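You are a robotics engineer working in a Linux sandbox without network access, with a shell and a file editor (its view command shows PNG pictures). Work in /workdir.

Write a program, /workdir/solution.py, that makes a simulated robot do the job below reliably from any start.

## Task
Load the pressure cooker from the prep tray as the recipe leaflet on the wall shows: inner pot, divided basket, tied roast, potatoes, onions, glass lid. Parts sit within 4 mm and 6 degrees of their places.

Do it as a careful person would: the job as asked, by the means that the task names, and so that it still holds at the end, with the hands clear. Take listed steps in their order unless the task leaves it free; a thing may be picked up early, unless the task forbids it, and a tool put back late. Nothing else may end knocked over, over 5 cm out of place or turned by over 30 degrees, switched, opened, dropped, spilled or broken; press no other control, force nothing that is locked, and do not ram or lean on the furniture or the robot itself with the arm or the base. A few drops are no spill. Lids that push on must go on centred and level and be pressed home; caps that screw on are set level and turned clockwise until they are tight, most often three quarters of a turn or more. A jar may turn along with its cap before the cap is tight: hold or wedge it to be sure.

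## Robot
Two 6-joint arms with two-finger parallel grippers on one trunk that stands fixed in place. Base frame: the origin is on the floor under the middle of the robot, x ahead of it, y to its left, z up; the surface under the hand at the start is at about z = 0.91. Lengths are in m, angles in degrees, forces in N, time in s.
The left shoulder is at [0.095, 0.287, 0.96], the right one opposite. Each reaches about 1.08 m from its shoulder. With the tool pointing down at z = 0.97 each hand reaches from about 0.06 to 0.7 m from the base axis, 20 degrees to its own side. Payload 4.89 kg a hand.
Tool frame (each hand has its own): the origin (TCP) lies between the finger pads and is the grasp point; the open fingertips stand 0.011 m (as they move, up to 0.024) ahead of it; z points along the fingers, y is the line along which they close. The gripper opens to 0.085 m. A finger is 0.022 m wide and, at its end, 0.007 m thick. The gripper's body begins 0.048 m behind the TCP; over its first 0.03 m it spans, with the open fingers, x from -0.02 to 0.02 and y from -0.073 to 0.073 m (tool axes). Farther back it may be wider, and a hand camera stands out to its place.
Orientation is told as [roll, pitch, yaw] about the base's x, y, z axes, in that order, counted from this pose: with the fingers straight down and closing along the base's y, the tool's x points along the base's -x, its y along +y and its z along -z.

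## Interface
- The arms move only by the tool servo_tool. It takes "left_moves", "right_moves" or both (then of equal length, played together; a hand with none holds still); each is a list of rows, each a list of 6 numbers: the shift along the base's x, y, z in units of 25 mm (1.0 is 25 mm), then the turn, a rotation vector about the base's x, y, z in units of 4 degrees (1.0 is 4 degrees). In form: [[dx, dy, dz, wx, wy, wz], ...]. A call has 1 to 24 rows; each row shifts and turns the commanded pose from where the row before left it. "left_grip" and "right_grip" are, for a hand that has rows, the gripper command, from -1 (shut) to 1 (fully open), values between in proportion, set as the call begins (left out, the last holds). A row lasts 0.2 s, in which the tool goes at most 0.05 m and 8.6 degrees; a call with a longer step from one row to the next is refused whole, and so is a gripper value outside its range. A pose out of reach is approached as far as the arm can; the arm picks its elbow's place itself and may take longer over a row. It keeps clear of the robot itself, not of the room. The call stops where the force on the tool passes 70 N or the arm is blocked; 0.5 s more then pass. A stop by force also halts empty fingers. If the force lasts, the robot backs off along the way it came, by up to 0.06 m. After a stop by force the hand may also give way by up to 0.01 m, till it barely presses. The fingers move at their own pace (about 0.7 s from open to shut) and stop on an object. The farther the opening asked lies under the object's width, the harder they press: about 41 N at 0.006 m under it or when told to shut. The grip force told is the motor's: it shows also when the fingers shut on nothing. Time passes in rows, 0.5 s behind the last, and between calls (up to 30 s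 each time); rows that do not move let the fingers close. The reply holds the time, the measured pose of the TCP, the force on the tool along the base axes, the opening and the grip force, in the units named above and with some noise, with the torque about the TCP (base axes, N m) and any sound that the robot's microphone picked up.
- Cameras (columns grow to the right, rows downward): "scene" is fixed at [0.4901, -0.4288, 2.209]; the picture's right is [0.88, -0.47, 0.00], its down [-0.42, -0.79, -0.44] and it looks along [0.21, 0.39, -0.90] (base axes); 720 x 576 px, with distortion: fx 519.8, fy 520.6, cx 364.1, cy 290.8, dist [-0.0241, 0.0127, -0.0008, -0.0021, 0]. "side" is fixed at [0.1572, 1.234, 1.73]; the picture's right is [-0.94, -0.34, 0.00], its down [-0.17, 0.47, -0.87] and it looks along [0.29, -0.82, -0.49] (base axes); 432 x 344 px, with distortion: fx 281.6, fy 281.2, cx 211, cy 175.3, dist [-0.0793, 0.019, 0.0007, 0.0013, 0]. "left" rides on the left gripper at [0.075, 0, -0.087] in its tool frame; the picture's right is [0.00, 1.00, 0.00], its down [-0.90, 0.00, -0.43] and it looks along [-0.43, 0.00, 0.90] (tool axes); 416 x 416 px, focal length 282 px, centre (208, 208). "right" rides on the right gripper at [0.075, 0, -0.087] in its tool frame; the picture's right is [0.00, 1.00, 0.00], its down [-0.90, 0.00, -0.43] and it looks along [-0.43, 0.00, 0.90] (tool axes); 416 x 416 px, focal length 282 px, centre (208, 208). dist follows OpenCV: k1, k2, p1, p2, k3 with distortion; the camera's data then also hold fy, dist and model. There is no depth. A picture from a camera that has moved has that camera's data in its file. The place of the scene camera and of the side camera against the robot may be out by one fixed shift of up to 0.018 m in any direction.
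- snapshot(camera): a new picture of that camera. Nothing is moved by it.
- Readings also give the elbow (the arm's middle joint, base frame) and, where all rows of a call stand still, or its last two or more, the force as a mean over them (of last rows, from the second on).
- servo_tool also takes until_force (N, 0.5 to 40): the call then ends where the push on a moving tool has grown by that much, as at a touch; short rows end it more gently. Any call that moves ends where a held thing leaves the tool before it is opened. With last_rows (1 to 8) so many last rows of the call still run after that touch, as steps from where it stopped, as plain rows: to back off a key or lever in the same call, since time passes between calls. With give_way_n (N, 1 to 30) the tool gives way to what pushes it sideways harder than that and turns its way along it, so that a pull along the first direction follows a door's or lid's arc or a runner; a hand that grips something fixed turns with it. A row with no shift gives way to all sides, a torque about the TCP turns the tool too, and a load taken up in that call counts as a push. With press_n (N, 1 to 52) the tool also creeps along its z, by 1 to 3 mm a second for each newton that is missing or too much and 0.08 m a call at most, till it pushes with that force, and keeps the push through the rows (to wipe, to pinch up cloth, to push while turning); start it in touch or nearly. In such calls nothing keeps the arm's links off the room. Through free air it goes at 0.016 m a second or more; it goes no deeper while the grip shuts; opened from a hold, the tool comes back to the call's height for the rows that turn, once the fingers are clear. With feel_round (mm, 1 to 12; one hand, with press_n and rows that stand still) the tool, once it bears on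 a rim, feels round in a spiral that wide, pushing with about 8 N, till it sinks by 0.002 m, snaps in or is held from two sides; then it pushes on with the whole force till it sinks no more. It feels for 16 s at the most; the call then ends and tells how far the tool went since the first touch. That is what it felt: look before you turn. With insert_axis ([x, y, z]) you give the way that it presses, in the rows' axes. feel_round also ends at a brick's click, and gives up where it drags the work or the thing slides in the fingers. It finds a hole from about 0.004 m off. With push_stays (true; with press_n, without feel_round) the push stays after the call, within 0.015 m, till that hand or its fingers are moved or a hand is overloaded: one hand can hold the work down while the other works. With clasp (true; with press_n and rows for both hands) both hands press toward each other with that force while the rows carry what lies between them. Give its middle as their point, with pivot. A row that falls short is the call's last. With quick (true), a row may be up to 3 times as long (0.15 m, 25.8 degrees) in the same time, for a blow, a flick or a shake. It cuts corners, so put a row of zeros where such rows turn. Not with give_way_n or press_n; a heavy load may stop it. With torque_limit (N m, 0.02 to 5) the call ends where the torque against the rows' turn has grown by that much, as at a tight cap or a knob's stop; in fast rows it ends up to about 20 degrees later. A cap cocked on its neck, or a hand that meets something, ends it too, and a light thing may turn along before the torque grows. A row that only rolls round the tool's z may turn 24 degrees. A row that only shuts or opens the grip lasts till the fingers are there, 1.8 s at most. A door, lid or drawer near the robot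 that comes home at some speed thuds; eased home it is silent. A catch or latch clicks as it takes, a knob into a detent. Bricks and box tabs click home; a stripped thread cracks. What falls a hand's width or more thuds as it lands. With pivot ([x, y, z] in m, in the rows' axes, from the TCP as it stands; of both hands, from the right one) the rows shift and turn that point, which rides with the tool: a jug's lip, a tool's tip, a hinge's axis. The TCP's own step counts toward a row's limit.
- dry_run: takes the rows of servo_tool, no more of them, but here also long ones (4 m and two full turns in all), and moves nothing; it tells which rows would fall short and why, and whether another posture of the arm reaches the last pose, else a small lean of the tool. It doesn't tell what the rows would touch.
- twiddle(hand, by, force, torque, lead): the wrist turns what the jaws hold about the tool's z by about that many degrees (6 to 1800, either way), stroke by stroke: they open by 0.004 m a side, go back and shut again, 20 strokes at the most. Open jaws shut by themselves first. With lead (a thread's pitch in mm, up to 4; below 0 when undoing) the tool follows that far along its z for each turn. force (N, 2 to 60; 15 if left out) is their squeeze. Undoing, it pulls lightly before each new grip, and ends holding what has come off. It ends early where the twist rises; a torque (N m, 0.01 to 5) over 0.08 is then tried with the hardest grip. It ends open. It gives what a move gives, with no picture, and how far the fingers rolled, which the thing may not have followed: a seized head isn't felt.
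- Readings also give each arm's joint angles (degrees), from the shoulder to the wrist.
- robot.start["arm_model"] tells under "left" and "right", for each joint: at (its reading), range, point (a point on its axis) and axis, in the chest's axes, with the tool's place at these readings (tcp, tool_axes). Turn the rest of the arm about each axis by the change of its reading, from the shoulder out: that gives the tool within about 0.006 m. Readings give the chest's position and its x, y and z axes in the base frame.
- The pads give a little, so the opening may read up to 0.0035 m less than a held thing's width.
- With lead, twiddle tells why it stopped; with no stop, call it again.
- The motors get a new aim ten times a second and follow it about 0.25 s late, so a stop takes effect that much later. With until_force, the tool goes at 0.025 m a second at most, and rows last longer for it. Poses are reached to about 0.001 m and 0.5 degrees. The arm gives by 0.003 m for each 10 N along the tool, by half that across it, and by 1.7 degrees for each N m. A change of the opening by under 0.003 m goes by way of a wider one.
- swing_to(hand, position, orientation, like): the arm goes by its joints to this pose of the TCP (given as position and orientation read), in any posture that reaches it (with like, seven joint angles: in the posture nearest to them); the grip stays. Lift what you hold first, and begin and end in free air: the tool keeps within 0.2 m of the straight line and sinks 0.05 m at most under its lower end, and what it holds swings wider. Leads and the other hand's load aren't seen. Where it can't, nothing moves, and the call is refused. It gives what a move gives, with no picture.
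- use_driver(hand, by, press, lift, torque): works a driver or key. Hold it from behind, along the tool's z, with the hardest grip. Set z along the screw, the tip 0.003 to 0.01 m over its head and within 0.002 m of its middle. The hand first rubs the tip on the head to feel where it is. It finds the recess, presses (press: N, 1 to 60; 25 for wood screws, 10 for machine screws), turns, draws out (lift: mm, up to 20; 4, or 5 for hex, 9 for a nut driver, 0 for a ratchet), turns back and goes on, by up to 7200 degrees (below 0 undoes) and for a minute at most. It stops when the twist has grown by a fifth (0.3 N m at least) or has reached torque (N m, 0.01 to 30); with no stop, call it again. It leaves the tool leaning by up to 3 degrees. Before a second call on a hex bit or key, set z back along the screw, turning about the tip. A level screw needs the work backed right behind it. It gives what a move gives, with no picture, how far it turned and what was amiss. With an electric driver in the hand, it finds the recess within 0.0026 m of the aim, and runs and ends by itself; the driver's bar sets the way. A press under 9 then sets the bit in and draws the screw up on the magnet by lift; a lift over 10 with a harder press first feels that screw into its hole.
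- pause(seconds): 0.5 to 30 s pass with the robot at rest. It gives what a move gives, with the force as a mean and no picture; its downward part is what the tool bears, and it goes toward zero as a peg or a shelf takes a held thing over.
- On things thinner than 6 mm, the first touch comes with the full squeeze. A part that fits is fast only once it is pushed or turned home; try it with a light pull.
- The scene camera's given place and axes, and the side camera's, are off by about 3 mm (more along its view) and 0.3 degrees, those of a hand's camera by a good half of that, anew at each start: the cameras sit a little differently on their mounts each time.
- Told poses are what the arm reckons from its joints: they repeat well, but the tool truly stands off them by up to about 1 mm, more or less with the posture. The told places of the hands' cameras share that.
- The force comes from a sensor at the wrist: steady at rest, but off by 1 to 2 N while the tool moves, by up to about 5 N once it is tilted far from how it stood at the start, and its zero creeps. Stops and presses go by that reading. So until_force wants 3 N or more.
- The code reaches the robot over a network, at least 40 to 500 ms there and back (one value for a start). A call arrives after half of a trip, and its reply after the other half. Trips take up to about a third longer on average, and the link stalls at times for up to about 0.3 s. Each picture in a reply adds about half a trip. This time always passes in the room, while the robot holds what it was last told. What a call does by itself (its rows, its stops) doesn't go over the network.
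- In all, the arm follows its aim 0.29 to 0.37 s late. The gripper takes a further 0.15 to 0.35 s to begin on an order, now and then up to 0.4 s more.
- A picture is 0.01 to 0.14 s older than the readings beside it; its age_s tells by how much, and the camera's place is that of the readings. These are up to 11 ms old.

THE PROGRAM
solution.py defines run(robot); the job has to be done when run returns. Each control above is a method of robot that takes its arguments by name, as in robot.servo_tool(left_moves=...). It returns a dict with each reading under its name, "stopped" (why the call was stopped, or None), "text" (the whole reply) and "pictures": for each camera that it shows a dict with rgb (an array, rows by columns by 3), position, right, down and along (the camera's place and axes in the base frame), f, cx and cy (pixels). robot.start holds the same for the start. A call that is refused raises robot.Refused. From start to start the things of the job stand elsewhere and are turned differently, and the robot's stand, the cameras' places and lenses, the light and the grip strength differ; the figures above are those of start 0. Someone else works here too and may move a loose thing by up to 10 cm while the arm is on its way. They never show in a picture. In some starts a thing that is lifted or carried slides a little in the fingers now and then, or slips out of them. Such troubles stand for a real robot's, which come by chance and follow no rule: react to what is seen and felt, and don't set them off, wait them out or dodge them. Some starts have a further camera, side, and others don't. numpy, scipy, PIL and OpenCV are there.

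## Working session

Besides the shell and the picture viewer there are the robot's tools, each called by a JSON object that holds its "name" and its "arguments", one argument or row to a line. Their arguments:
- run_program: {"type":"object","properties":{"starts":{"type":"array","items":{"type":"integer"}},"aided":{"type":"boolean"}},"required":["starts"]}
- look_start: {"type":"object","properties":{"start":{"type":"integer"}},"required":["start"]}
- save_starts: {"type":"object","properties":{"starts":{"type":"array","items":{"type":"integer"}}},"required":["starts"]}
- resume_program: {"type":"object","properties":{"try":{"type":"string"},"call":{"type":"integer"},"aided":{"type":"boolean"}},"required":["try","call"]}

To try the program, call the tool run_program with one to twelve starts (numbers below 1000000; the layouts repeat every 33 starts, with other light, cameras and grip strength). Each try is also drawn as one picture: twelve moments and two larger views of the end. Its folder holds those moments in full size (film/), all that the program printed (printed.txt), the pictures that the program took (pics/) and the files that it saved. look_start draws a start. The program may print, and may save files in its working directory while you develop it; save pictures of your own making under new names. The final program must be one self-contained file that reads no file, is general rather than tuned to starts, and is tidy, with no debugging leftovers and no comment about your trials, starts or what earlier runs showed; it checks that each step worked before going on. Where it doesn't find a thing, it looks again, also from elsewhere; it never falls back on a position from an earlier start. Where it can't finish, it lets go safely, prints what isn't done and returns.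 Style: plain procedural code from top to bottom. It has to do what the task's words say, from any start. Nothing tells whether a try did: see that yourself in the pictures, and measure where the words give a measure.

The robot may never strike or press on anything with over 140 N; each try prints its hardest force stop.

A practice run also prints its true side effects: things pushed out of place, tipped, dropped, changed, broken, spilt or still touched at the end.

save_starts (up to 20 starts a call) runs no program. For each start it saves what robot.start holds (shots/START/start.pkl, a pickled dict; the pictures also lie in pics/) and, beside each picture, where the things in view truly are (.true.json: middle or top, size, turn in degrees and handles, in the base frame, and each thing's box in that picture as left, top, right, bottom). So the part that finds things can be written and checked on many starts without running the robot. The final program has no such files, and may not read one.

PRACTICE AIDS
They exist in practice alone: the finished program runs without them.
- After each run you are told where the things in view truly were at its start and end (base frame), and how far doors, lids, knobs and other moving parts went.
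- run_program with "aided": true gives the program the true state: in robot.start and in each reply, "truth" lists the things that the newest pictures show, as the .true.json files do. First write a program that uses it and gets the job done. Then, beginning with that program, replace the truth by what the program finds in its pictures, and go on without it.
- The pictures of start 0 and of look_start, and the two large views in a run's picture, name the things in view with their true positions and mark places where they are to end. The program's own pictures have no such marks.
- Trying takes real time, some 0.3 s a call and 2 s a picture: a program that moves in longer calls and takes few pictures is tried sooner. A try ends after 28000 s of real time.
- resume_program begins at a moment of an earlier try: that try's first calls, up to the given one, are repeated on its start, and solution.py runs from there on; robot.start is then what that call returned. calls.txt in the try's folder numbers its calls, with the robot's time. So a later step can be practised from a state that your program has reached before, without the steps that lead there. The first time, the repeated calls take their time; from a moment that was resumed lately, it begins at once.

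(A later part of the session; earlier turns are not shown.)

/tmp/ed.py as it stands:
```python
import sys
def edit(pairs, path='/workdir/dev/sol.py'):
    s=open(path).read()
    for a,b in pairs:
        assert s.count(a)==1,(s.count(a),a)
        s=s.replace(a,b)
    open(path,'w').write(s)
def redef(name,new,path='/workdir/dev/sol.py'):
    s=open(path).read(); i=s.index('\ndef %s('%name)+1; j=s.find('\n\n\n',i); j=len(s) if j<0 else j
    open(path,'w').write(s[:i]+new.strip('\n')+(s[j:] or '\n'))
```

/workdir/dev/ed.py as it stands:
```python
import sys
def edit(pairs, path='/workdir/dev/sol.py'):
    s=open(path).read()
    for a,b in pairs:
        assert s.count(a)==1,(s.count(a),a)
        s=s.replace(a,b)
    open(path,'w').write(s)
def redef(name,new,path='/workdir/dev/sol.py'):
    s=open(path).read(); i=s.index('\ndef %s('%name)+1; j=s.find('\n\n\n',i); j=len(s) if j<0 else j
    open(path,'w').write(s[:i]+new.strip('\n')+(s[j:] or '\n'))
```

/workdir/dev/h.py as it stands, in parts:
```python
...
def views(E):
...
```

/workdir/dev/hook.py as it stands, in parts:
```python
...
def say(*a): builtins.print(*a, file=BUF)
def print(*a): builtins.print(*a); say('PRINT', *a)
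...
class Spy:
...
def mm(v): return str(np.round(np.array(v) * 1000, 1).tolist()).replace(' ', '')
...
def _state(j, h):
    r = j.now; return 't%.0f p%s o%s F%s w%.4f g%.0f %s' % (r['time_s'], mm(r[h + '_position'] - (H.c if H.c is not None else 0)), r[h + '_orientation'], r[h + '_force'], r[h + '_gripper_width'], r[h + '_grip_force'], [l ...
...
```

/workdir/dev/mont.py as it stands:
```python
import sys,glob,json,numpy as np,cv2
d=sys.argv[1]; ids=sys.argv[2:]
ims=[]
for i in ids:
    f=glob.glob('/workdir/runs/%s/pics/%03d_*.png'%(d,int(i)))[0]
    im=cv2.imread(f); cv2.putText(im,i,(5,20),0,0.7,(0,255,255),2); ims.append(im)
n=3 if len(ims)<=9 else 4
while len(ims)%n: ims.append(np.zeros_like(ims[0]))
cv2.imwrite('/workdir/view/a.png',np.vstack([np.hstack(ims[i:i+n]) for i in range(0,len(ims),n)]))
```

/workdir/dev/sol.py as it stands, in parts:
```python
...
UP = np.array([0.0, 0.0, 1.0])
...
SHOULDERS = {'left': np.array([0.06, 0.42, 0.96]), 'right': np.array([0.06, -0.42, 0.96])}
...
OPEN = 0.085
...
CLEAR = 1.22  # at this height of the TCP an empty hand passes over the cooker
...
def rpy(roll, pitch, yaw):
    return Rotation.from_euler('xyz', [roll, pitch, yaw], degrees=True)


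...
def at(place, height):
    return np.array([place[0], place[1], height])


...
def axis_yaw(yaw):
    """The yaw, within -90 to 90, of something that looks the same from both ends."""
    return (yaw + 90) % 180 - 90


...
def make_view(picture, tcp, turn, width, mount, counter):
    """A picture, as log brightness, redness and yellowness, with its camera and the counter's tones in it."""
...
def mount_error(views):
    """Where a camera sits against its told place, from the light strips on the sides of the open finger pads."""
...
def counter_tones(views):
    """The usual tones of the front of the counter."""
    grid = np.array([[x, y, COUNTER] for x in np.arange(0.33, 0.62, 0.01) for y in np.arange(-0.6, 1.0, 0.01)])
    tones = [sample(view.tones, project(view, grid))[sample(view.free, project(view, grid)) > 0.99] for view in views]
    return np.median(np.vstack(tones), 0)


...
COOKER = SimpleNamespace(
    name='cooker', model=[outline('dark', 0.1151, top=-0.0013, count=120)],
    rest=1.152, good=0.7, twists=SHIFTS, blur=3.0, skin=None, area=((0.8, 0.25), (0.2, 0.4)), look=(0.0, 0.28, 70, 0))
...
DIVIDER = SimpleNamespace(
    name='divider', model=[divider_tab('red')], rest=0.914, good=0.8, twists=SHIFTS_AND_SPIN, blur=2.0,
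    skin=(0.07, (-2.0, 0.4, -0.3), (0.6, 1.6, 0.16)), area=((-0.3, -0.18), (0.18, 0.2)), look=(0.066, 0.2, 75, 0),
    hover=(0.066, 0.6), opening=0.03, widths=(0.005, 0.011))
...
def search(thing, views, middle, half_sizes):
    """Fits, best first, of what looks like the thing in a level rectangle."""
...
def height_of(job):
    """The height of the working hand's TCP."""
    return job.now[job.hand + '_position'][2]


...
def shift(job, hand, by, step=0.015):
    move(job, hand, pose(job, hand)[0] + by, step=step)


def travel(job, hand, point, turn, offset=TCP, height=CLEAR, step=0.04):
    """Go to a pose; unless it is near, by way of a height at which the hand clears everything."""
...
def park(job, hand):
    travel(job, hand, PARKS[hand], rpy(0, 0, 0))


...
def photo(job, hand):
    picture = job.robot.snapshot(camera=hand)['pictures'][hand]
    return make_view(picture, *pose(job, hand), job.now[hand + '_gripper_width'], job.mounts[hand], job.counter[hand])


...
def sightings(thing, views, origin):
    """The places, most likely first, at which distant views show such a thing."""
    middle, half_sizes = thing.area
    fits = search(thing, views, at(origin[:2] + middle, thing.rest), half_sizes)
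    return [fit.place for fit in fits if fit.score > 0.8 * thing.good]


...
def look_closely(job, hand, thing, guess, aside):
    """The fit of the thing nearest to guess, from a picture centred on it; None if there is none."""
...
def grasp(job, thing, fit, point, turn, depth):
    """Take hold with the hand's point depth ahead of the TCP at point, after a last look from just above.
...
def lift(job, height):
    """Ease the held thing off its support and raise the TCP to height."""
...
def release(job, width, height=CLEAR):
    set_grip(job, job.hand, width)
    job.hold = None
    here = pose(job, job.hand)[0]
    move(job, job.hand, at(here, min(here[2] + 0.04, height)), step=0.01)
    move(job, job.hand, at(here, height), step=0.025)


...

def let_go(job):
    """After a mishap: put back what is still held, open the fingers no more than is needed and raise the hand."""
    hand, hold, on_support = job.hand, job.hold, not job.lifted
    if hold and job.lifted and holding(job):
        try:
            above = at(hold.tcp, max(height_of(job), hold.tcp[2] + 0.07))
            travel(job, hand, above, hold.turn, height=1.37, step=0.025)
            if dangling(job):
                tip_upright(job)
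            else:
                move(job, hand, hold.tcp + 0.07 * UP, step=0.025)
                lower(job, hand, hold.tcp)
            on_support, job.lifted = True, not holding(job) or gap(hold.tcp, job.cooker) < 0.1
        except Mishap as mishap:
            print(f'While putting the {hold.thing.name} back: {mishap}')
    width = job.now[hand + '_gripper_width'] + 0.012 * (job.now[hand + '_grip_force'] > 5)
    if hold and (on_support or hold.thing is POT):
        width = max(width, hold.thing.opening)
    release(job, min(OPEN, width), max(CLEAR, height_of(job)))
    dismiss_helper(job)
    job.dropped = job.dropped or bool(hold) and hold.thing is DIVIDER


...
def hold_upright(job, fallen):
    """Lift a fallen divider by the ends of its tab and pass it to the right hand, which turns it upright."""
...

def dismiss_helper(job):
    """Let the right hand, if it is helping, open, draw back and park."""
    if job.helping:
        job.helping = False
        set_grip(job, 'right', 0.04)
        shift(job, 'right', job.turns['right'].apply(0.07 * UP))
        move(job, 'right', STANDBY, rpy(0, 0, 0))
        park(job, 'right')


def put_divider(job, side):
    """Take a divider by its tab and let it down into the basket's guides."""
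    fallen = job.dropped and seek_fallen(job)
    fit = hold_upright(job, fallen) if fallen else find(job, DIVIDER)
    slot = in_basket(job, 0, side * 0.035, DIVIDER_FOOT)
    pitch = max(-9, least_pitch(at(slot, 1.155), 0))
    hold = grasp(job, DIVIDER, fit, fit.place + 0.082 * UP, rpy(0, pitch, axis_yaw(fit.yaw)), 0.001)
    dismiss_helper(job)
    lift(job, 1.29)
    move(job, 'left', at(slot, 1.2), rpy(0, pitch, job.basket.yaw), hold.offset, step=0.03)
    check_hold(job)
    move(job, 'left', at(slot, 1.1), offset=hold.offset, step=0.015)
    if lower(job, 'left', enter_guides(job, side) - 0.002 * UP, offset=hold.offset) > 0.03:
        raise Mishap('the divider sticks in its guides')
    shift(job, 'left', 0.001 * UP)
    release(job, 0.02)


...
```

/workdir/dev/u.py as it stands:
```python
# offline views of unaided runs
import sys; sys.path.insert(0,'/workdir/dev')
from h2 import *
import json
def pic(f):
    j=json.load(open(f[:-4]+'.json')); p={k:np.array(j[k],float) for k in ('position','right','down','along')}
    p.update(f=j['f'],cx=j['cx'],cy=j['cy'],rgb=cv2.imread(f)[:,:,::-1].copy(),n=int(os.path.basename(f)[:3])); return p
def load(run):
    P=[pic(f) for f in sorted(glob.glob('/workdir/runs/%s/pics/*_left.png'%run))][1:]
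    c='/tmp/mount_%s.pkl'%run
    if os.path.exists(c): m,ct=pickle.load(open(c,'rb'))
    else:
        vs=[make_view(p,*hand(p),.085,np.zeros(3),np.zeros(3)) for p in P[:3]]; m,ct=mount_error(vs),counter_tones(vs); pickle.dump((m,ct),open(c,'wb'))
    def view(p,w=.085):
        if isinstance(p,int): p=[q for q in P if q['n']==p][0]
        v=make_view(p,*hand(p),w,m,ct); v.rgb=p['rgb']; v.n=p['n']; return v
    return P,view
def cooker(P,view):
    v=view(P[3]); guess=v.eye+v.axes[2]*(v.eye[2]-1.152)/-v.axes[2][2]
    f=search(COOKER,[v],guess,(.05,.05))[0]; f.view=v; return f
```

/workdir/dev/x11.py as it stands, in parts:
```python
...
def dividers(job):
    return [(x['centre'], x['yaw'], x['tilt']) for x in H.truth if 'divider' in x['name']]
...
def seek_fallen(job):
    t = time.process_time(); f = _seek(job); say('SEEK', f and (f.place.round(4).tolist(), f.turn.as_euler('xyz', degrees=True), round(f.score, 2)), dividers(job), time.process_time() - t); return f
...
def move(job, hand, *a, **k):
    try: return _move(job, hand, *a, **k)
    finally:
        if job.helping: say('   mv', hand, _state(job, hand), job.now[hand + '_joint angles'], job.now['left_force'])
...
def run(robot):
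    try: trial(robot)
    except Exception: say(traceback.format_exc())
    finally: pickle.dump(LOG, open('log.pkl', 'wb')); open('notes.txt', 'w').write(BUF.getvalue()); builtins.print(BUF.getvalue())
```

```bash
cd /workdir; head -12 runs/061_start720/notes.txt | cut -c1-200; ls runs/061_start720/pics | grep png | tr '\n' ' '; python3 dev/mont.py 061_start720 $(ls runs/061_start720/pics | grep left.png | cut -c1-3 | tail -7 | head -6)
```

```text
SEEK ([0.4632, 0.3725, 0.9197], array([-0.3,  4.8, 89.7]), np.float64(0.85)) [([0.465, 0.349, 0.926], 90.0, 101), ([0.768, 0.494, 1.055], -92.0, 0)] 4.833913829
   #12 shut t348 p[-299.8,-81.4,937.4] o[0.0, -0.1, 90.6] F[-0.5, -0.1, 1.4] w0.0400 g28 
   mv right t369 p[-314.5,-658.0,1249.7] o[0.0, 0.1, -0.1] F[-0.2, -0.7, -0.2] w0.0852 g0  [12.0, -6.6, 0.0, 80.3, 73.7, 90.0, 12.1] [0.2, 0.2, -0.2]
   mv right t375 p[-397.4,-409.9,1171.5] o[91.1, 4.5, -44.8] F[0.2, 1.1, -0.1] w0.0852 g0  [41.1, 8.7, 0.0, 134.4, 234.1, 86.0, 94.6] [-0.2, -0.9, -0.6]
   grip right t376 p[-397.4,-410.0,1171.5] o[91.1, 4.5, -44.8] F[0.2, 0.6, 0.3] w0.0604 g0  [-0.1, -0.4, -0.3] [0.05, -0.04, -0.01] 0.04
   mv right t380 p[-346.8,-360.4,1173.4] o[91.3, 4.7, -45.2] F[0.6, 0.7, -0.3] w0.0604 g0  [42.0, 16.5, 0.0, 123.4, 231.2, 87.3, 94.8] [-0.1, -0.3, -0.4]
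   grip right t382 p[-346.8,-360.4,1173.4] o[91.4, 5.0, -45.2] F[0.7, 1.0, -0.3] w0.0032 g22  [0.2, 0.0, -0.2] [-0.2, -0.04, -0.03] 0.04
   #22 release release<hold_upright<put_divider t382 p[-268.1,-360.5,1187.4] o[-0.1, -0.4, -60.0] F[0.2, 0.0, -0.2] w0.0400 g27 
   grip left t384 p[-268.0,-360.8,1187.4] o[-0.1, -0.2, -60.2] F[0.4, 0.2, 0.1] w0.0600 g0  [0.4, 0.2, 0.1] [-0.03, 0.03, -0.02] 0.06
   mv left t386 p[-268.4,-360.7,1227.1] o[-0.1, -0.2, -60.2] F[0.1, -0.3, -0.6] w0.0600 g0  [22.1, 5.7, 0.0, 71.6, 77.5, 89.8, -38.1] [0.1, -0.3, -0.6]
   mv left t388 p[-267.9,-361.0,1269.7] o[0.0, 0.5, -59.7] F[0.4, 0.4, -0.4] w0.0600 g0  [22.3, 7.9, 0.0, 62.5, 70.1, 90.3, -37.4] [0.4, 0.4, -0.4]
   mv left t389 p[-283.5,-335.2,1330.1] o[0.0, 5.1, -60.1] F[0.2, 0.1, 0.5] w0.0600 g0  [21.6, 11.1, 0.0, 48.1, 55.2, 93.2, -38.4] [0.2, 0.1, 0.5]
157_left.png 159_left.png 164_left.png 185_left.png 190_left.png 193_left.png 227_left.png 
```

View /workdir/view/a.png

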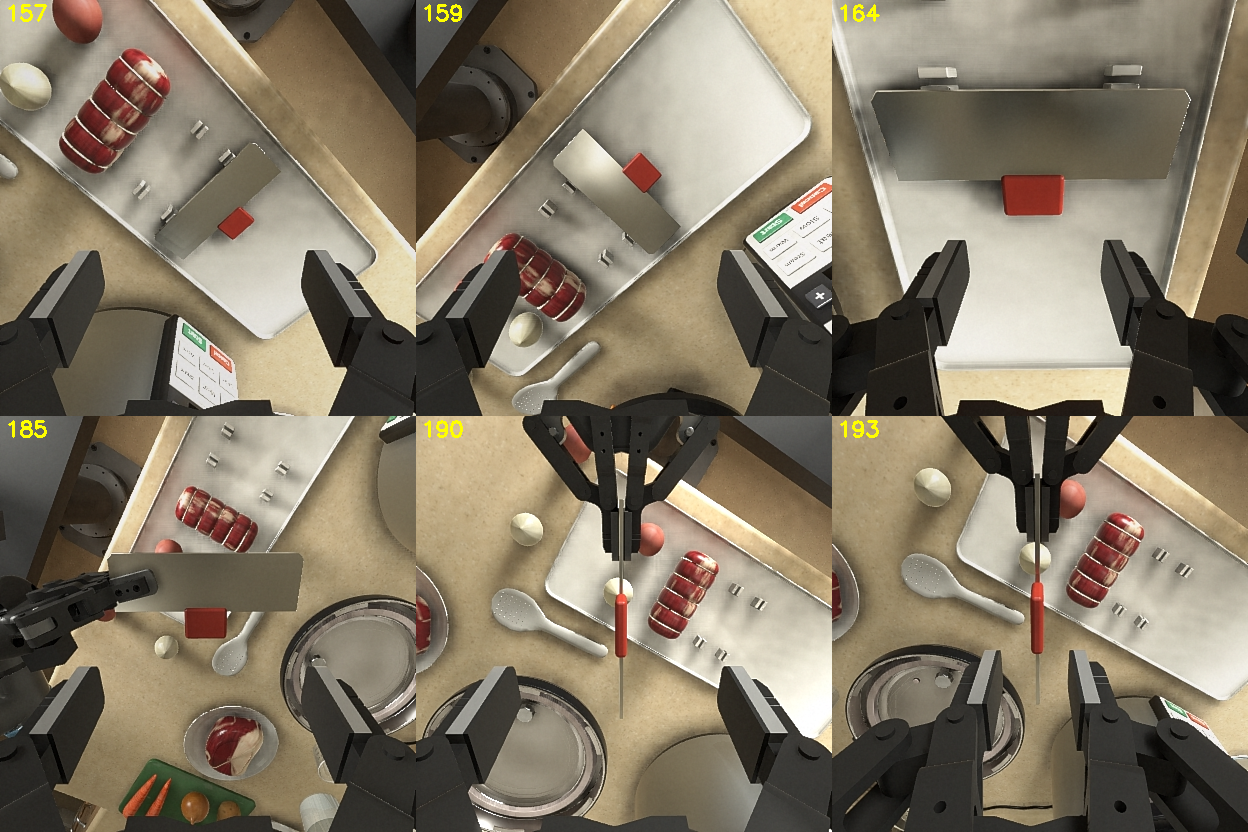

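```bash
cd /workdir; python3 - <<'E'
import sys; sys.path.insert(0,'/workdir/dev')
from ed import *
edit([('''    release(job, min(OPEN, width), max(CLEAR, height_of(job)))
    dismiss_helper(job)
''','''    release(job, min(OPEN, width), max(CLEAR, height_of(job)))
'''),
('''    hand, hold, on_support = job.hand, job.hold, not job.lifted
''','''    dismiss_helper(job)
    hand, hold, on_support = job.hand, job.hold, not job.lifted
'''),
('''    dismiss_helper(job)
    lift(job, 1.29)
''','''    if fallen:
        dismiss_helper(job)
        hold.tcp = at(fallen.place, DIVIDER.rest + 0.083)
    lift(job, 1.29)
''')])
s=open('dev/sol.py').read()
i=s.index('def dismiss_helper'); j=s.index('def put_divider'); f=s[i:j]; s=s[:i]+s[j:]
i=s.index('def let_go'); s=s[:i]+f+s[i:]
open('dev/sol.py','w').write(s)
E
sed -e 's/; builtins.print(BUF.getvalue())//' -e "s/if job.helping: say('   mv'.*/pass/" -e "s/if job.helping: say('   grip'.*/if job.helping and w == 0: say('   grip', hand, _state(job, hand), job.now['left_force'], job.now['left_torque'], job.now['left_gripper_width'])/" dev/x11.py > dev/x12.py
cat > dev/t2.py <<'E'
def trial(robot):
    rng = np.random.default_rng(int(abs(robot.start['right_position'][0]) * 1e4))
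    job = SimpleNamespace(robot=Spy(robot), now=robot.start, hand='left', hold=None, surveys=0, leads={}, flaws={}, cooker=None, relay=None, lid_sunk=None, dropped=False, helping=False, mounts={},
                          turns={hand: rpy(0, 0, 0) for hand in SHOULDERS}, counter={hand: np.zeros(3) for hand in SHOULDERS}, lifted=False, glance=0)
    H.job = job; views = []
    for y in (0.44, 0.16, -0.05):
        travel(job, 'left', np.array([0.43, y, 1.4]), rpy(0, 0, 0)) if views else (park(job, 'right'), travel(job, 'left', np.array([0.43, y, 1.4]), rpy(0, 0, 0)))
        job.mounts['left'] = np.zeros(3); views.append(photo(job, 'left'))
    job.mounts['left'], job.counter['left'] = mount_error(views), counter_tones(views)
    job.cooker = at(H.c, 1.152)
    racked = [np.array(x['centre']) for x in H.truth if 'divider' in x['name']]; rng.shuffle(racked)
    for place in racked:
        try:
            job.lifted = False
            job.leads['divider'] = [at(place, 0.914)]
            fit = look_closely(job, 'left', DIVIDER, place, 0)
            if not fit: say('gone'); continue
            grasp(job, DIVIDER, fit, fit.place + 0.082 * UP, rpy(0, 0, axis_yaw(fit.yaw)), 0.001)
            by = np.array([0, rng.choice([-1, 1]) * rng.uniform(0.002, 0.006), rng.uniform(0.04, 0.25)])
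            shift(job, 'left', 0.03 * UP); shift(job, 'left', by - 0.03 * UP, 0.03); release(job, 0.03, 1.3); say('DROP', mm(by))
            for k in range(2):
                try:
                    job.lifted = False
                    fallen = seek_fallen(job)
                    if not fallen: break
                    fit = hold_upright(job, fallen)
                    grasp(job, DIVIDER, fit, fit.place + 0.082 * UP, rpy(0, 0, axis_yaw(fit.yaw)), 0.001)
                    dismiss_helper(job); shift(job, 'left', 0.1 * UP, 0.03); photo(job, 'left'); say('HELD', _state(job, 'left'), dividers(job))
                    move(job, 'left', at(job.cooker, 1.3), rpy(0, -10, 0)); move(job, 'left', at(job.cooker, 1.2)); release(job, 0.03, 1.3)
                    break
                except (Mishap, robot.Refused) as m: say('MISHAP', m); let_go(job)
        except (Mishap, robot.Refused) as m: say('MISHAP0', m); let_go(job)
E
cat dev/sol.py dev/hook.py dev/x12.py dev/t2.py > solution.py
```

```text
(no output)
```

{"name": "run_program", "arguments": {
  "starts": [1,4,7,10,13,16,21,25],
  "aided": true
}}

```text
start 1: the program ran to its end; ended at 21 s after 8 calls; force stops 0; side effects: none; picture: runs/062_start1/film.png
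truly, at the start (base frame, m): inner pot middle [0.428, 0.713, 0.992], turned -81.0 degrees; roasting basket middle [0.416, 0.45, 0.977], turned 93.0 degrees; basket divider middle [0.408, 0.224, 0.955], turned -89.0 degrees; basket divider middle [0.409, 0.179, 0.955], turned -89.0 degrees; tied roast middle [0.409, 0.106, 0.942], turned 3.0 degrees; red potato middle [0.365, 0.021, 0.935], turned -89.0 degrees; white onion middle [0.455, 0.022, 0.936], turned -89.0 degrees; red potato middle [0.459, -0.052, 0.935], turned -92.0 degrees; white onion middle [0.455, -0.279, 0.932], turned -137.0 degrees; glass lid middle [0.705, 0.656, 0.935], turned -90.0 degrees; plus key middle [0.557, 0.321, 1.068], slid to -0.0 (shut 0.0, open 0.002); prep tray middle [0.409, 0.194, 0.921], turned -89.0 degrees; minus key middle [0.56, 0.409, 1.068], slid to -0.0 (shut 0.0, open 0.002); rice paddle middle [0.568, -0.063, 0.915], turned -87.0 degrees; steam key middle [0.557, 0.329, 1.022], slid to -0.0 (shut 0.0, open 0.002); meat key middle [0.558, 0.365, 1.022], slid to -0.0 (shut 0.0, open 0.002)
truly, at the end (base frame, m): inner pot middle [0.428, 0.713, 0.992], turned -81.0 degrees; roasting basket middle [0.416, 0.45, 0.977], turned 93.0 degrees; basket divider middle [0.408, 0.224, 0.955], turned -89.0 degrees; basket divider middle [0.409, 0.179, 0.955], turned -89.0 degrees; tied roast middle [0.409, 0.106, 0.942], turned 3.0 degrees; red potato middle [0.365, 0.021, 0.935], turned -89.0 degrees; white onion middle [0.455, 0.022, 0.936], turned -89.0 degrees; red potato middle [0.459, -0.052, 0.935], turned -92.0 degrees; white onion middle [0.455, -0.279, 0.932], turned -137.0 degrees; glass lid middle [0.705, 0.656, 0.935], turned -90.0 degrees
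truly, parts that move: plus key slides from 0 (shut) to 2 (open) mm: -0 at the start, -0 to -0 on the way, -0 at the end; minus key slides from 0 (shut) to 2 (open) mm: -0 at the start, -0 to -0 on the way, -0 at the end; steam key slides from 0 (shut) to 2 (open) mm: -0 at the start, -0 to -0 on the way, -0 at the end; meat key slides from 0 (shut) to 2 (open) mm: -0 at the start, -0 to -0 on the way, -0 at the end; rice key slides from 0 (shut) to 2 (open) mm: -0 at the start, -0 to -0 on the way, -0 at the end; warm key slides from 0 (shut) to 2 (open) mm: -0 at the start, -0 to -0 on the way, -0 at the end; sear key slides from 0 (shut) to 2 (open) mm: -0 at the start, -0 to -0 on the way, -0 at the end

start 4: the program ran to its end; ended at 17 s after 8 calls; force stops 0; side effects: none; picture: runs/062_start4/film.png
truly, at the start (base frame, m): inner pot middle [0.48, 0.715, 0.992], turned -82.0 degrees; roasting basket middle [0.465, 0.345, 0.979], turned -90.0 degrees; basket divider middle [0.465, 0.205, 0.955], turned -90.0 degrees; basket divider middle [0.465, 0.16, 0.955], turned -90.0 degrees; tied roast middle [0.465, 0.087, 0.942], turned 2.0 degrees; red potato middle [0.42, 0.003, 0.935], turned -90.0 degrees; white onion middle [0.51, 0.003, 0.936], turned -90.0 degrees; red potato middle [0.34, -0.099, 0.932], turned 15.0 degrees; white onion middle [0.478, -0.177, 0.932], turned -68.0 degrees; glass lid middle [0.755, 0.656, 0.935], turned -90.0 degrees; minus key middle [0.61, 0.409, 1.068], slid to -0.0 (shut 0.0, open 0.002); plus key middle [0.607, 0.321, 1.068], slid to -0.0 (shut 0.0, open 0.002); rice key middle [0.61, 0.401, 1.022], slid to -0.0 (shut 0.0, open 0.002); meat key middle [0.608, 0.365, 1.022], slid to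 -0.0 (shut 0.0, open 0.002); steam key middle [0.607, 0.329, 1.022], slid to -0.0 (shut 0.0, open 0.002); sear key middle [0.61, 0.401, 0.993], slid to -0.0 (shut 0.0, open 0.002)
truly, at the end (base frame, m): inner pot middle [0.48, 0.715, 0.992], turned -82.0 degrees; roasting basket middle [0.465, 0.345, 0.979], turned -90.0 degrees; basket divider middle [0.465, 0.205, 0.955], turned -90.0 degrees; basket divider middle [0.465, 0.16, 0.955], turned -90.0 degrees; tied roast middle [0.465, 0.087, 0.942], turned 2.0 degrees; red potato middle [0.42, 0.003, 0.935], turned -90.0 degrees; white onion middle [0.51, 0.003, 0.936], turned -90.0 degrees; red potato middle [0.34, -0.099, 0.932], turned 15.0 degrees; white onion middle [0.478, -0.177, 0.932], turned -68.0 degrees; glass lid middle [0.755, 0.656, 0.935], turned -90.0 degrees
truly, parts that move: minus key slides from 0 (shut) to 2 (open) mm: -0 at the start, -0 to -0 on the way, -0 at the end; plus key slides from 0 (shut) to 2 (open) mm: -0 at the start, -0 to -0 on the way, -0 at the end; rice key slides from 0 (shut) to 2 (open) mm: -0 at the start, -0 to -0 on the way, -0 at the end; meat key slides from 0 (shut) to 2 (open) mm: -0 at the start, -0 to -0 on the way, -0 at the end; steam key slides from 0 (shut) to 2 (open) mm: -0 at the start, -0 to -0 on the way, -0 at the end; sear key slides from 0 (shut) to 2 (open) mm: -0 at the start, -0 to -0 on the way, -0 at the end

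start 7: the program ran to its end; ended at 17 s after 8 calls; force stops 0; side effects: none; picture: runs/062_start7/film.png
truly, at the start (base frame, m): inner pot middle [0.478, 0.498, 0.992], turned -80.0 degrees; roasting basket middle [0.464, 0.214, 0.979], turned 20.0 degrees; basket divider middle [0.465, 0.005, 0.955], turned -90.0 degrees; basket divider middle [0.465, -0.04, 0.955], turned -90.0 degrees; tied roast middle [0.465, -0.113, 0.942], turned 2.0 degrees; red potato middle [0.42, -0.197, 0.935], turned -90.0 degrees; white onion middle [0.51, -0.197, 0.936], turned -90.0 degrees; red potato middle [0.432, -0.369, 0.931], turned 73.0 degrees; white onion middle [0.53, -0.267, 0.936], turned -115.0 degrees; glass lid middle [0.754, 0.456, 0.935], turned -90.0 degrees; minus key middle [0.61, 0.209, 1.068], slid to -0.0 (shut 0.0, open 0.002); plus key middle [0.607, 0.121, 1.068], slid to -0.0 (shut 0.0, open 0.002); rice key middle [0.61, 0.201, 1.022], slid to -0.0 (shut 0.0, open 0.002); meat key middle [0.608, 0.165, 1.022], slid to -0.0 (shut 0.0, open 0.002); steam key middle [0.607, 0.129, 1.022], slid to -0.0 (shut 0.0, open 0.002); sear key middle [0.61, 0.201, 0.993], slid to -0.0 (shut 0.0, open 0.002)
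truly, at the end (base frame, m): inner pot middle [0.478, 0.498, 0.992], turned -80.0 degrees; roasting basket middle [0.464, 0.214, 0.979], turned 20.0 degrees; basket divider middle [0.465, 0.005, 0.955], turned -90.0 degrees; basket divider middle [0.465, -0.04, 0.955], turned -90.0 degrees; tied roast middle [0.465, -0.113, 0.942], turned 2.0 degrees; red potato middle [0.42, -0.197, 0.935], turned -90.0 degrees; white onion middle [0.51, -0.197, 0.936], turned -90.0 degrees; red potato middle [0.432, -0.369, 0.931], turned 73.0 degrees; white onion middle [0.53, -0.267, 0.936], turned -115.0 degrees; glass lid middle [0.754, 0.456, 0.935], turned -90.0 degrees; plus key middle [0.607, 0.121, 1.068], slid to -0.0 (shut 0.0, open 0.002)
truly, parts that move: minus key slides from 0 (shut) to 2 (open) mm: -0 at the start, -0 to -0 on the way, -0 at the end; plus key slides from 0 (shut) to 2 (open) mm: -0 at the start, -0 to -0 on the way, -0 at the end; rice key slides from 0 (shut) to 2 (open) mm: -0 at the start, -0 to -0 on the way, -0 at the end; meat key slides from 0 (shut) to 2 (open) mm: -0 at the start, -0 to -0 on the way, -0 at the end; steam key slides from 0 (shut) to 2 (open) mm: -0 at the start, -0 to -0 on the way, -0 at the end; sear key slides from 0 (shut) to 2 (open) mm: -0 at the start, -0 to -0 on the way, -0 at the end; slow key slides from 0 (shut) to 2 (open) mm: -0 at the start, -0 to -0 on the way, -0 at the end

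start 10: the program ran to its end; ended at 16 s after 8 calls; force stops 0; side effects: none; picture: runs/062_start10/film.png
truly, at the start (base frame, m): inner pot middle [0.436, 0.61, 0.992], turned -85.0 degrees; roasting basket middle [0.379, 0.36, 0.977], turned 114.0 degrees; basket divider middle [0.4, 0.114, 0.955], turned -91.0 degrees; basket divider middle [0.399, 0.069, 0.955], turned -91.0 degrees; tied roast middle [0.374, 0.003, 0.942], turned 177.0 degrees; red potato middle [0.351, -0.086, 0.935], turned -91.0 degrees; white onion middle [0.441, -0.089, 0.936], turned -91.0 degrees; red potato middle [0.312, -0.171, 0.935], turned -108.0 degrees; white onion middle [0.446, -0.272, 0.932], turned 44.0 degrees; glass lid middle [0.704, 0.556, 0.935], turned -90.0 degrees; minus key middle [0.56, 0.309, 1.068], slid to -0.0 (shut 0.0, open 0.002); plus key middle [0.557, 0.222, 1.068], slid to -0.0 (shut 0.0, open 0.002); rice paddle middle [0.568, -0.162, 0.915], turned -87.0 degrees; beef roast middle [0.679, -0.394, 0.94]; rice key middle [0.56, 0.301, 1.022], slid to -0.0 (shut 0.0, open 0.002); meat key middle [0.558, 0.266, 1.022], slid to -0.0 (shut 0.0, open 0.002)
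truly, at the end (base frame, m): inner pot middle [0.436, 0.61, 0.992], turned -85.0 degrees; roasting basket middle [0.379, 0.36, 0.977], turned 114.0 degrees; basket divider middle [0.4, 0.114, 0.955], turned -91.0 degrees; basket divider middle [0.399, 0.069, 0.955], turned -91.0 degrees; tied roast middle [0.374, 0.003, 0.942], turned 177.0 degrees; red potato middle [0.351, -0.086, 0.935], turned -91.0 degrees; white onion middle [0.441, -0.089, 0.936], turned -91.0 degrees; red potato middle [0.312, -0.171, 0.935], turned -108.0 degrees; white onion middle [0.446, -0.272, 0.932], turned 44.0 degrees; glass lid middle [0.704, 0.556, 0.935], turned -90.0 degrees; plus key middle [0.557, 0.222, 1.068], slid to -0.0 (shut 0.0, open 0.002)
truly, parts that move: minus key slides from 0 (shut) to 2 (open) mm: -0 at the start, -0 to -0 on the way, -0 at the end; plus key slides from 0 (shut) to 2 (open) mm: -0 at the start, -0 to -0 on the way, -0 at the end; rice key slides from 0 (shut) to 2 (open) mm: -0 at the start, -0 to -0 on the way, -0 at the end; meat key slides from 0 (shut) to 2 (open) mm: -0 at the start, -0 to -0 on the way, -0 at the end; steam key slides from 0 (shut) to 2 (open) mm: -0 at the start, -0 to -0 on the way, -0 at the end; sear key slides from 0 (shut) to 2 (open) mm: -0 at the start, -0 to -0 on the way, -0 at the end; warm key slides from 0 (shut) to 2 (open) mm: -0 at the start, -0 to -0 on the way, -0 at the end

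start 13: the program ran to its end; ended at 19 s after 8 calls; force stops 0; side effects: none; picture: runs/062_start13/film.png
truly, at the start (base frame, m): inner pot middle [0.48, 0.745, 0.992], turned 173.0 degrees; roasting basket middle [0.475, 0.469, 0.977], turned 94.0 degrees; basket divider middle [0.465, 0.255, 0.955], turned -90.0 degrees; basket divider middle [0.465, 0.21, 0.955], turned -90.0 degrees; tied roast middle [0.465, 0.137, 0.942], turned 2.0 degrees; red potato middle [0.42, 0.053, 0.935], turned -90.0 degrees; white onion middle [0.51, 0.053, 0.936], turned -90.0 degrees; red potato middle [0.387, -0.117, 0.932], turned 107.0 degrees; white onion middle [0.515, -0.106, 0.932], turned 2.0 degrees; glass lid middle [0.755, 0.706, 0.935], turned -90.0 degrees; prep tray middle [0.465, 0.225, 0.921], turned -90.0 degrees; rice paddle middle [0.618, -0.013, 0.915], turned -87.0 degrees; plus key middle [0.607, 0.371, 1.068], slid to -0.0 (shut 0.0, open 0.002); minus key middle [0.61, 0.459, 1.068], slid to -0.0 (shut 0.0, open 0.002); steam key middle [0.607, 0.379, 1.022], slid to -0.0 (shut 0.0, open 0.002); meat key middle [0.608, 0.415, 1.022], slid to -0.0 (shut 0.0, open 0.002)
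truly, at the end (base frame, m): inner pot middle [0.48, 0.745, 0.992], turned 173.0 degrees; roasting basket middle [0.475, 0.469, 0.977], turned 94.0 degrees; basket divider middle [0.465, 0.255, 0.955], turned -90.0 degrees; basket divider middle [0.465, 0.21, 0.955], turned -90.0 degrees; tied roast middle [0.465, 0.137, 0.942], turned 2.0 degrees; red potato middle [0.42, 0.053, 0.935], turned -90.0 degrees; white onion middle [0.51, 0.053, 0.936], turned -90.0 degrees; red potato middle [0.387, -0.117, 0.932], turned 107.0 degrees; white onion middle [0.515, -0.106, 0.932], turned 2.0 degrees; glass lid middle [0.755, 0.706, 0.935], turned -90.0 degrees
truly, parts that move: plus key slides from 0 (shut) to 2 (open) mm: -0 at the start, -0 to -0 on the way, -0 at the end; minus key slides from 0 (shut) to 2 (open) mm: -0 at the start, -0 to -0 on the way, -0 at the end; steam key slides from 0 (shut) to 2 (open) mm: -0 at the start, -0 to -0 on the way, -0 at the end; meat key slides from 0 (shut) to 2 (open) mm: -0 at the start, -0 to -0 on the way, -0 at the end; rice key slides from 0 (shut) to 2 (open) mm: -0 at the start, -0 to -0 on the way, -0 at the end; warm key slides from 0 (shut) to 2 (open) mm: -0 at the start, -0 to -0 on the way, -0 at the end; sear key slides from 0 (shut) to 2 (open) mm: -0 at the start, -0 to -0 on the way, -0 at the end

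start 16: the program ran to its end; ended at 18 s after 8 calls; force stops 0; side effects: none; picture: runs/062_start16/film.png
truly, at the start (base frame, m): inner pot middle [0.477, 0.413, 0.992], turned -84.0 degrees; roasting basket middle [0.45, 0.143, 0.977], turned 81.0 degrees; basket divider middle [0.465, -0.095, 0.955], turned -90.0 degrees; basket divider middle [0.465, -0.14, 0.955], turned -90.0 degrees; tied roast middle [0.465, -0.213, 0.942], turned 2.0 degrees; red potato middle [0.42, -0.297, 0.935], turned -90.0 degrees; white onion middle [0.501, -0.511, 0.932], turned 81.0 degrees; red potato middle [0.397, -0.46, 0.931], turned -141.0 degrees; white onion middle [0.535, -0.313, 0.936], turned -92.0 degrees; glass lid middle [0.754, 0.356, 0.935], turned -90.0 degrees; minus key middle [0.61, 0.109, 1.068], slid to -0.0 (shut 0.0, open 0.002); plus key middle [0.607, 0.021, 1.068], slid to -0.0 (shut 0.0, open 0.002); rice key middle [0.61, 0.101, 1.022], slid to -0.0 (shut 0.0, open 0.002); meat key middle [0.608, 0.065, 1.022], slid to -0.0 (shut 0.0, open 0.002); steam key middle [0.607, 0.029, 1.022], slid to -0.0 (shut 0.0, open 0.002); sear key middle [0.61, 0.101, 0.993], slid to -0.0 (shut 0.0, open 0.002)
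truly, at the end (base frame, m): inner pot middle [0.477, 0.413, 0.992], turned -84.0 degrees; roasting basket middle [0.45, 0.143, 0.977], turned 81.0 degrees; basket divider middle [0.465, -0.095, 0.955], turned -90.0 degrees; basket divider middle [0.465, -0.14, 0.955], turned -90.0 degrees; tied roast middle [0.465, -0.213, 0.942], turned 2.0 degrees; red potato middle [0.42, -0.297, 0.935], turned -90.0 degrees; white onion middle [0.501, -0.511, 0.932], turned 81.0 degrees; red potato middle [0.397, -0.46, 0.931], turned -141.0 degrees; white onion middle [0.535, -0.313, 0.936], turned -92.0 degrees; glass lid middle [0.754, 0.356, 0.935], turned -90.0 degrees; plus key middle [0.607, 0.021, 1.068], slid to -0.0 (shut 0.0, open 0.002); minus key middle [0.61, 0.109, 1.068], slid to -0.0 (shut 0.0, open 0.002); steam key middle [0.607, 0.029, 1.022], slid to -0.0 (shut 0.0, open 0.002); meat key middle [0.608, 0.065, 1.022], slid to -0.0 (shut 0.0, open 0.002); rice key middle [0.61, 0.101, 1.022], slid to -0.0 (shut 0.0, open 0.002)
truly, parts that move: minus key slides from 0 (shut) to 2 (open) mm: -0 at the start, -0 to -0 on the way, -0 at the end; plus key slides from 0 (shut) to 2 (open) mm: -0 at the start, -0 to -0 on the way, -0 at the end; rice key slides from 0 (shut) to 2 (open) mm: -0 at the start, -0 to -0 on the way, -0 at the end; meat key slides from 0 (shut) to 2 (open) mm: -0 at the start, -0 to -0 on the way, -0 at the end; steam key slides from 0 (shut) to 2 (open) mm: -0 at the start, -0 to -0 on the way, -0 at the end; sear key slides from 0 (shut) to 2 (open) mm: -0 at the start, -0 to -0 on the way, -0 at the end; box near outer flap turns from 0 (shut) to 150 (open) degrees: 6.4 at the start, 6.4 to 6.4 on the way, 6.4 at the end

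start 21: the program ran to its end; ended at 19 s after 8 calls; force stops 0; side effects: none; picture: runs/062_start21/film.png
truly, at the start (base frame, m): inner pot middle [0.53, 0.465, 0.992], turned -82.0 degrees; roasting basket middle [0.482, 0.218, 0.977], turned -91.0 degrees; basket divider middle [0.515, -0.045, 0.955], turned -90.0 degrees; basket divider middle [0.515, -0.09, 0.955], turned -90.0 degrees; tied roast middle [0.515, -0.163, 0.942], turned 2.0 degrees; red potato middle [0.47, -0.247, 0.935], turned -90.0 degrees; white onion middle [0.56, -0.247, 0.936], turned -90.0 degrees; red potato middle [0.469, -0.426, 0.931], turned -68.0 degrees; white onion middle [0.56, -0.315, 0.936], turned -20.0 degrees; glass lid middle [0.804, 0.406, 0.935], turned -90.0 degrees; minus key middle [0.66, 0.159, 1.068], slid to -0.0 (shut 0.0, open 0.002); plus key middle [0.657, 0.072, 1.068], slid to -0.0 (shut 0.0, open 0.002); prep tray middle [0.515, -0.075, 0.921], turned -90.0 degrees; meat key middle [0.658, 0.116, 1.022], slid to -0.0 (shut 0.0, open 0.002); rice key middle [0.66, 0.151, 1.022], slid to -0.0 (shut 0.0, open 0.002); steam key middle [0.657, 0.08, 1.022], slid to -0.0 (shut 0.0, open 0.002)
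truly, at the end (base frame, m): inner pot middle [0.53, 0.465, 0.992], turned -82.0 degrees; roasting basket middle [0.482, 0.218, 0.977], turned -91.0 degrees; basket divider middle [0.515, -0.045, 0.955], turned -90.0 degrees; basket divider middle [0.515, -0.09, 0.955], turned -90.0 degrees; tied roast middle [0.515, -0.163, 0.942], turned 2.0 degrees; red potato middle [0.47, -0.247, 0.935], turned -90.0 degrees; white onion middle [0.56, -0.247, 0.936], turned -90.0 degrees; red potato middle [0.469, -0.426, 0.931], turned -68.0 degrees; white onion middle [0.56, -0.315, 0.936], turned -20.0 degrees; glass lid middle [0.804, 0.406, 0.935], turned -90.0 degrees; plus key middle [0.657, 0.072, 1.068], slid to -0.0 (shut 0.0, open 0.002)
truly, parts that move: minus key slides from 0 (shut) to 2 (open) mm: -0 at the start, -0 to -0 on the way, -0 at the end; plus key slides from 0 (shut) to 2 (open) mm: -0 at the start, -0 to -0 on the way, -0 at the end; meat key slides from 0 (shut) to 2 (open) mm: -0 at the start, -0 to -0 on the way, -0 at the end; rice key slides from 0 (shut) to 2 (open) mm: -0 at the start, -0 to -0 on the way, -0 at the end; steam key slides from 0 (shut) to 2 (open) mm: -0 at the start, -0 to -0 on the way, -0 at the end; slow key slides from 0 (shut) to 2 (open) mm: -0 at the start, -0 to -0 on the way, -0 at the end

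start 25: the program ran to its end; ended at 19 s after 8 calls; force stops 0; side effects: none; picture: runs/062_start25/film.png
truly, at the start (base frame, m): inner pot middle [0.529, 0.461, 0.992], turned -82.0 degrees; roasting basket middle [0.485, 0.177, 0.977], turned -94.0 degrees; basket divider middle [0.513, -0.037, 0.955], turned -90.0 degrees; basket divider middle [0.513, -0.082, 0.955], turned -90.0 degrees; tied roast middle [0.528, -0.138, 0.942], turned -175.0 degrees; red potato middle [0.468, -0.239, 0.935], turned -90.0 degrees; white onion middle [0.548, -0.41, 0.932], turned 25.0 degrees; red potato middle [0.539, -0.495, 0.931], turned 90.0 degrees; white onion middle [0.577, -0.307, 0.936], turned 175.0 degrees; glass lid middle [0.804, 0.406, 0.935], turned -90.0 degrees; minus key middle [0.66, 0.159, 1.068], slid to -0.0 (shut 0.0, open 0.002); plus key middle [0.657, 0.072, 1.068], slid to -0.0 (shut 0.0, open 0.002); meat key middle [0.658, 0.116, 1.022], slid to -0.0 (shut 0.0, open 0.002); rice key middle [0.66, 0.151, 1.022], slid to -0.0 (shut 0.0, open 0.002); steam key middle [0.657, 0.08, 1.022], slid to -0.0 (shut 0.0, open 0.002); prep tray middle [0.513, -0.067, 0.921], turned -90.0 degrees
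truly, at the end (base frame, m): inner pot middle [0.529, 0.461, 0.992], turned -82.0 degrees; roasting basket middle [0.485, 0.177, 0.977], turned -94.0 degrees; basket divider middle [0.513, -0.037, 0.955], turned -90.0 degrees; basket divider middle [0.513, -0.082, 0.955], turned -90.0 degrees; tied roast middle [0.528, -0.138, 0.942], turned -175.0 degrees; red potato middle [0.468, -0.239, 0.935], turned -90.0 degrees; white onion middle [0.548, -0.41, 0.932], turned 25.0 degrees; red potato middle [0.539, -0.495, 0.931], turned 90.0 degrees; white onion middle [0.577, -0.307, 0.936], turned 175.0 degrees; glass lid middle [0.804, 0.406, 0.935], turned -90.0 degrees; plus key middle [0.657, 0.072, 1.068], slid to -0.0 (shut 0.0, open 0.002)
truly, parts that move: minus key slides from 0 (shut) to 2 (open) mm: -0 at the start, -0 to -0 on the way, -0 at the end; plus key slides from 0 (shut) to 2 (open) mm: -0 at the start, -0 to -0 on the way, -0 at the end; meat key slides from 0 (shut) to 2 (open) mm: -0 at the start, -0 to -0 on the way, -0 at the end; rice key slides from 0 (shut) to 2 (open) mm: -0 at the start, -0 to -0 on the way, -0 at the end; steam key slides from 0 (shut) to 2 (open) mm: -0 at the start, -0 to -0 on the way, -0 at the end; slow key slides from 0 (shut) to 2 (open) mm: -0 at the start, -0 to -0 on the way, -0 at the end
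```

```bash
cd /workdir; tail -4 runs/062_start4/notes.txt; python3 - <<'E'
s=open('dev/t2.py').read()
s=s.replace("    job.cooker = at(H.c, 1.152)\n","    job.cooker = search(COOKER, views, np.array([0.8, 0.25, 1.152]), (0.2, 0.4))[0].place; H.c = at(job.cooker, 0)\n    if not H.truth: H.truth = []\n")
s=s.replace("racked = [np.array(x['centre']) for x in H.truth if 'divider' in x['name']]; rng.shuffle(racked)","racked = sightings(DIVIDER, views, job.cooker)[:2]; say(job.cooker, racked); racked = [racked[k] for k in rng.permutation(len(racked))]")
open('dev/t2.py','w').write(s)
E
cat dev/sol.py dev/hook.py dev/x12.py dev/t2.py > solution.py; cd dev; python3 - <<'E'
from u import *
for r in (1,16,21):
    P=[pic(f) for f in sorted(glob.glob('/workdir/runs/062_start%d/pics/*_left.png'%r))][1:]
    vs=[make_view(p,*hand(p),.085,np.zeros(3),np.zeros(3)) for p in P]; ct=counter_tones(vs)
    for v in vs: v.counter=ct
    c=search(COOKER, vs, np.array([0.8, 0.25, 1.152]), (0.2, 0.4))[0].place; print(c.tolist(),[p.round(3).tolist() for p in sightings(DIVIDER,vs,c)])
E
```

```text
    return np.array([place[0], place[1], height])
                     ~~~~~^^^
TypeError: 'NoneType' object is not subscriptable

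[0.7158623000000002, 0.35984950000000016, 1.152] [[0.407, 0.224, 0.914], [0.408, 0.179, 0.914], [0.462, 0.113, 0.914]]
[0.7637750999999996, 0.060728699999999594, 1.152] [[0.465, -0.095, 0.914], [0.465, -0.14, 0.914], [0.462, -0.216, 0.914], [0.497, -0.202, 0.914]]
[0.8194153000000002, 0.10918630000000007, 1.152] [[0.516, -0.092, 0.914], [0.516, -0.046, 0.914], [0.547, -0.151, 0.914]]
```

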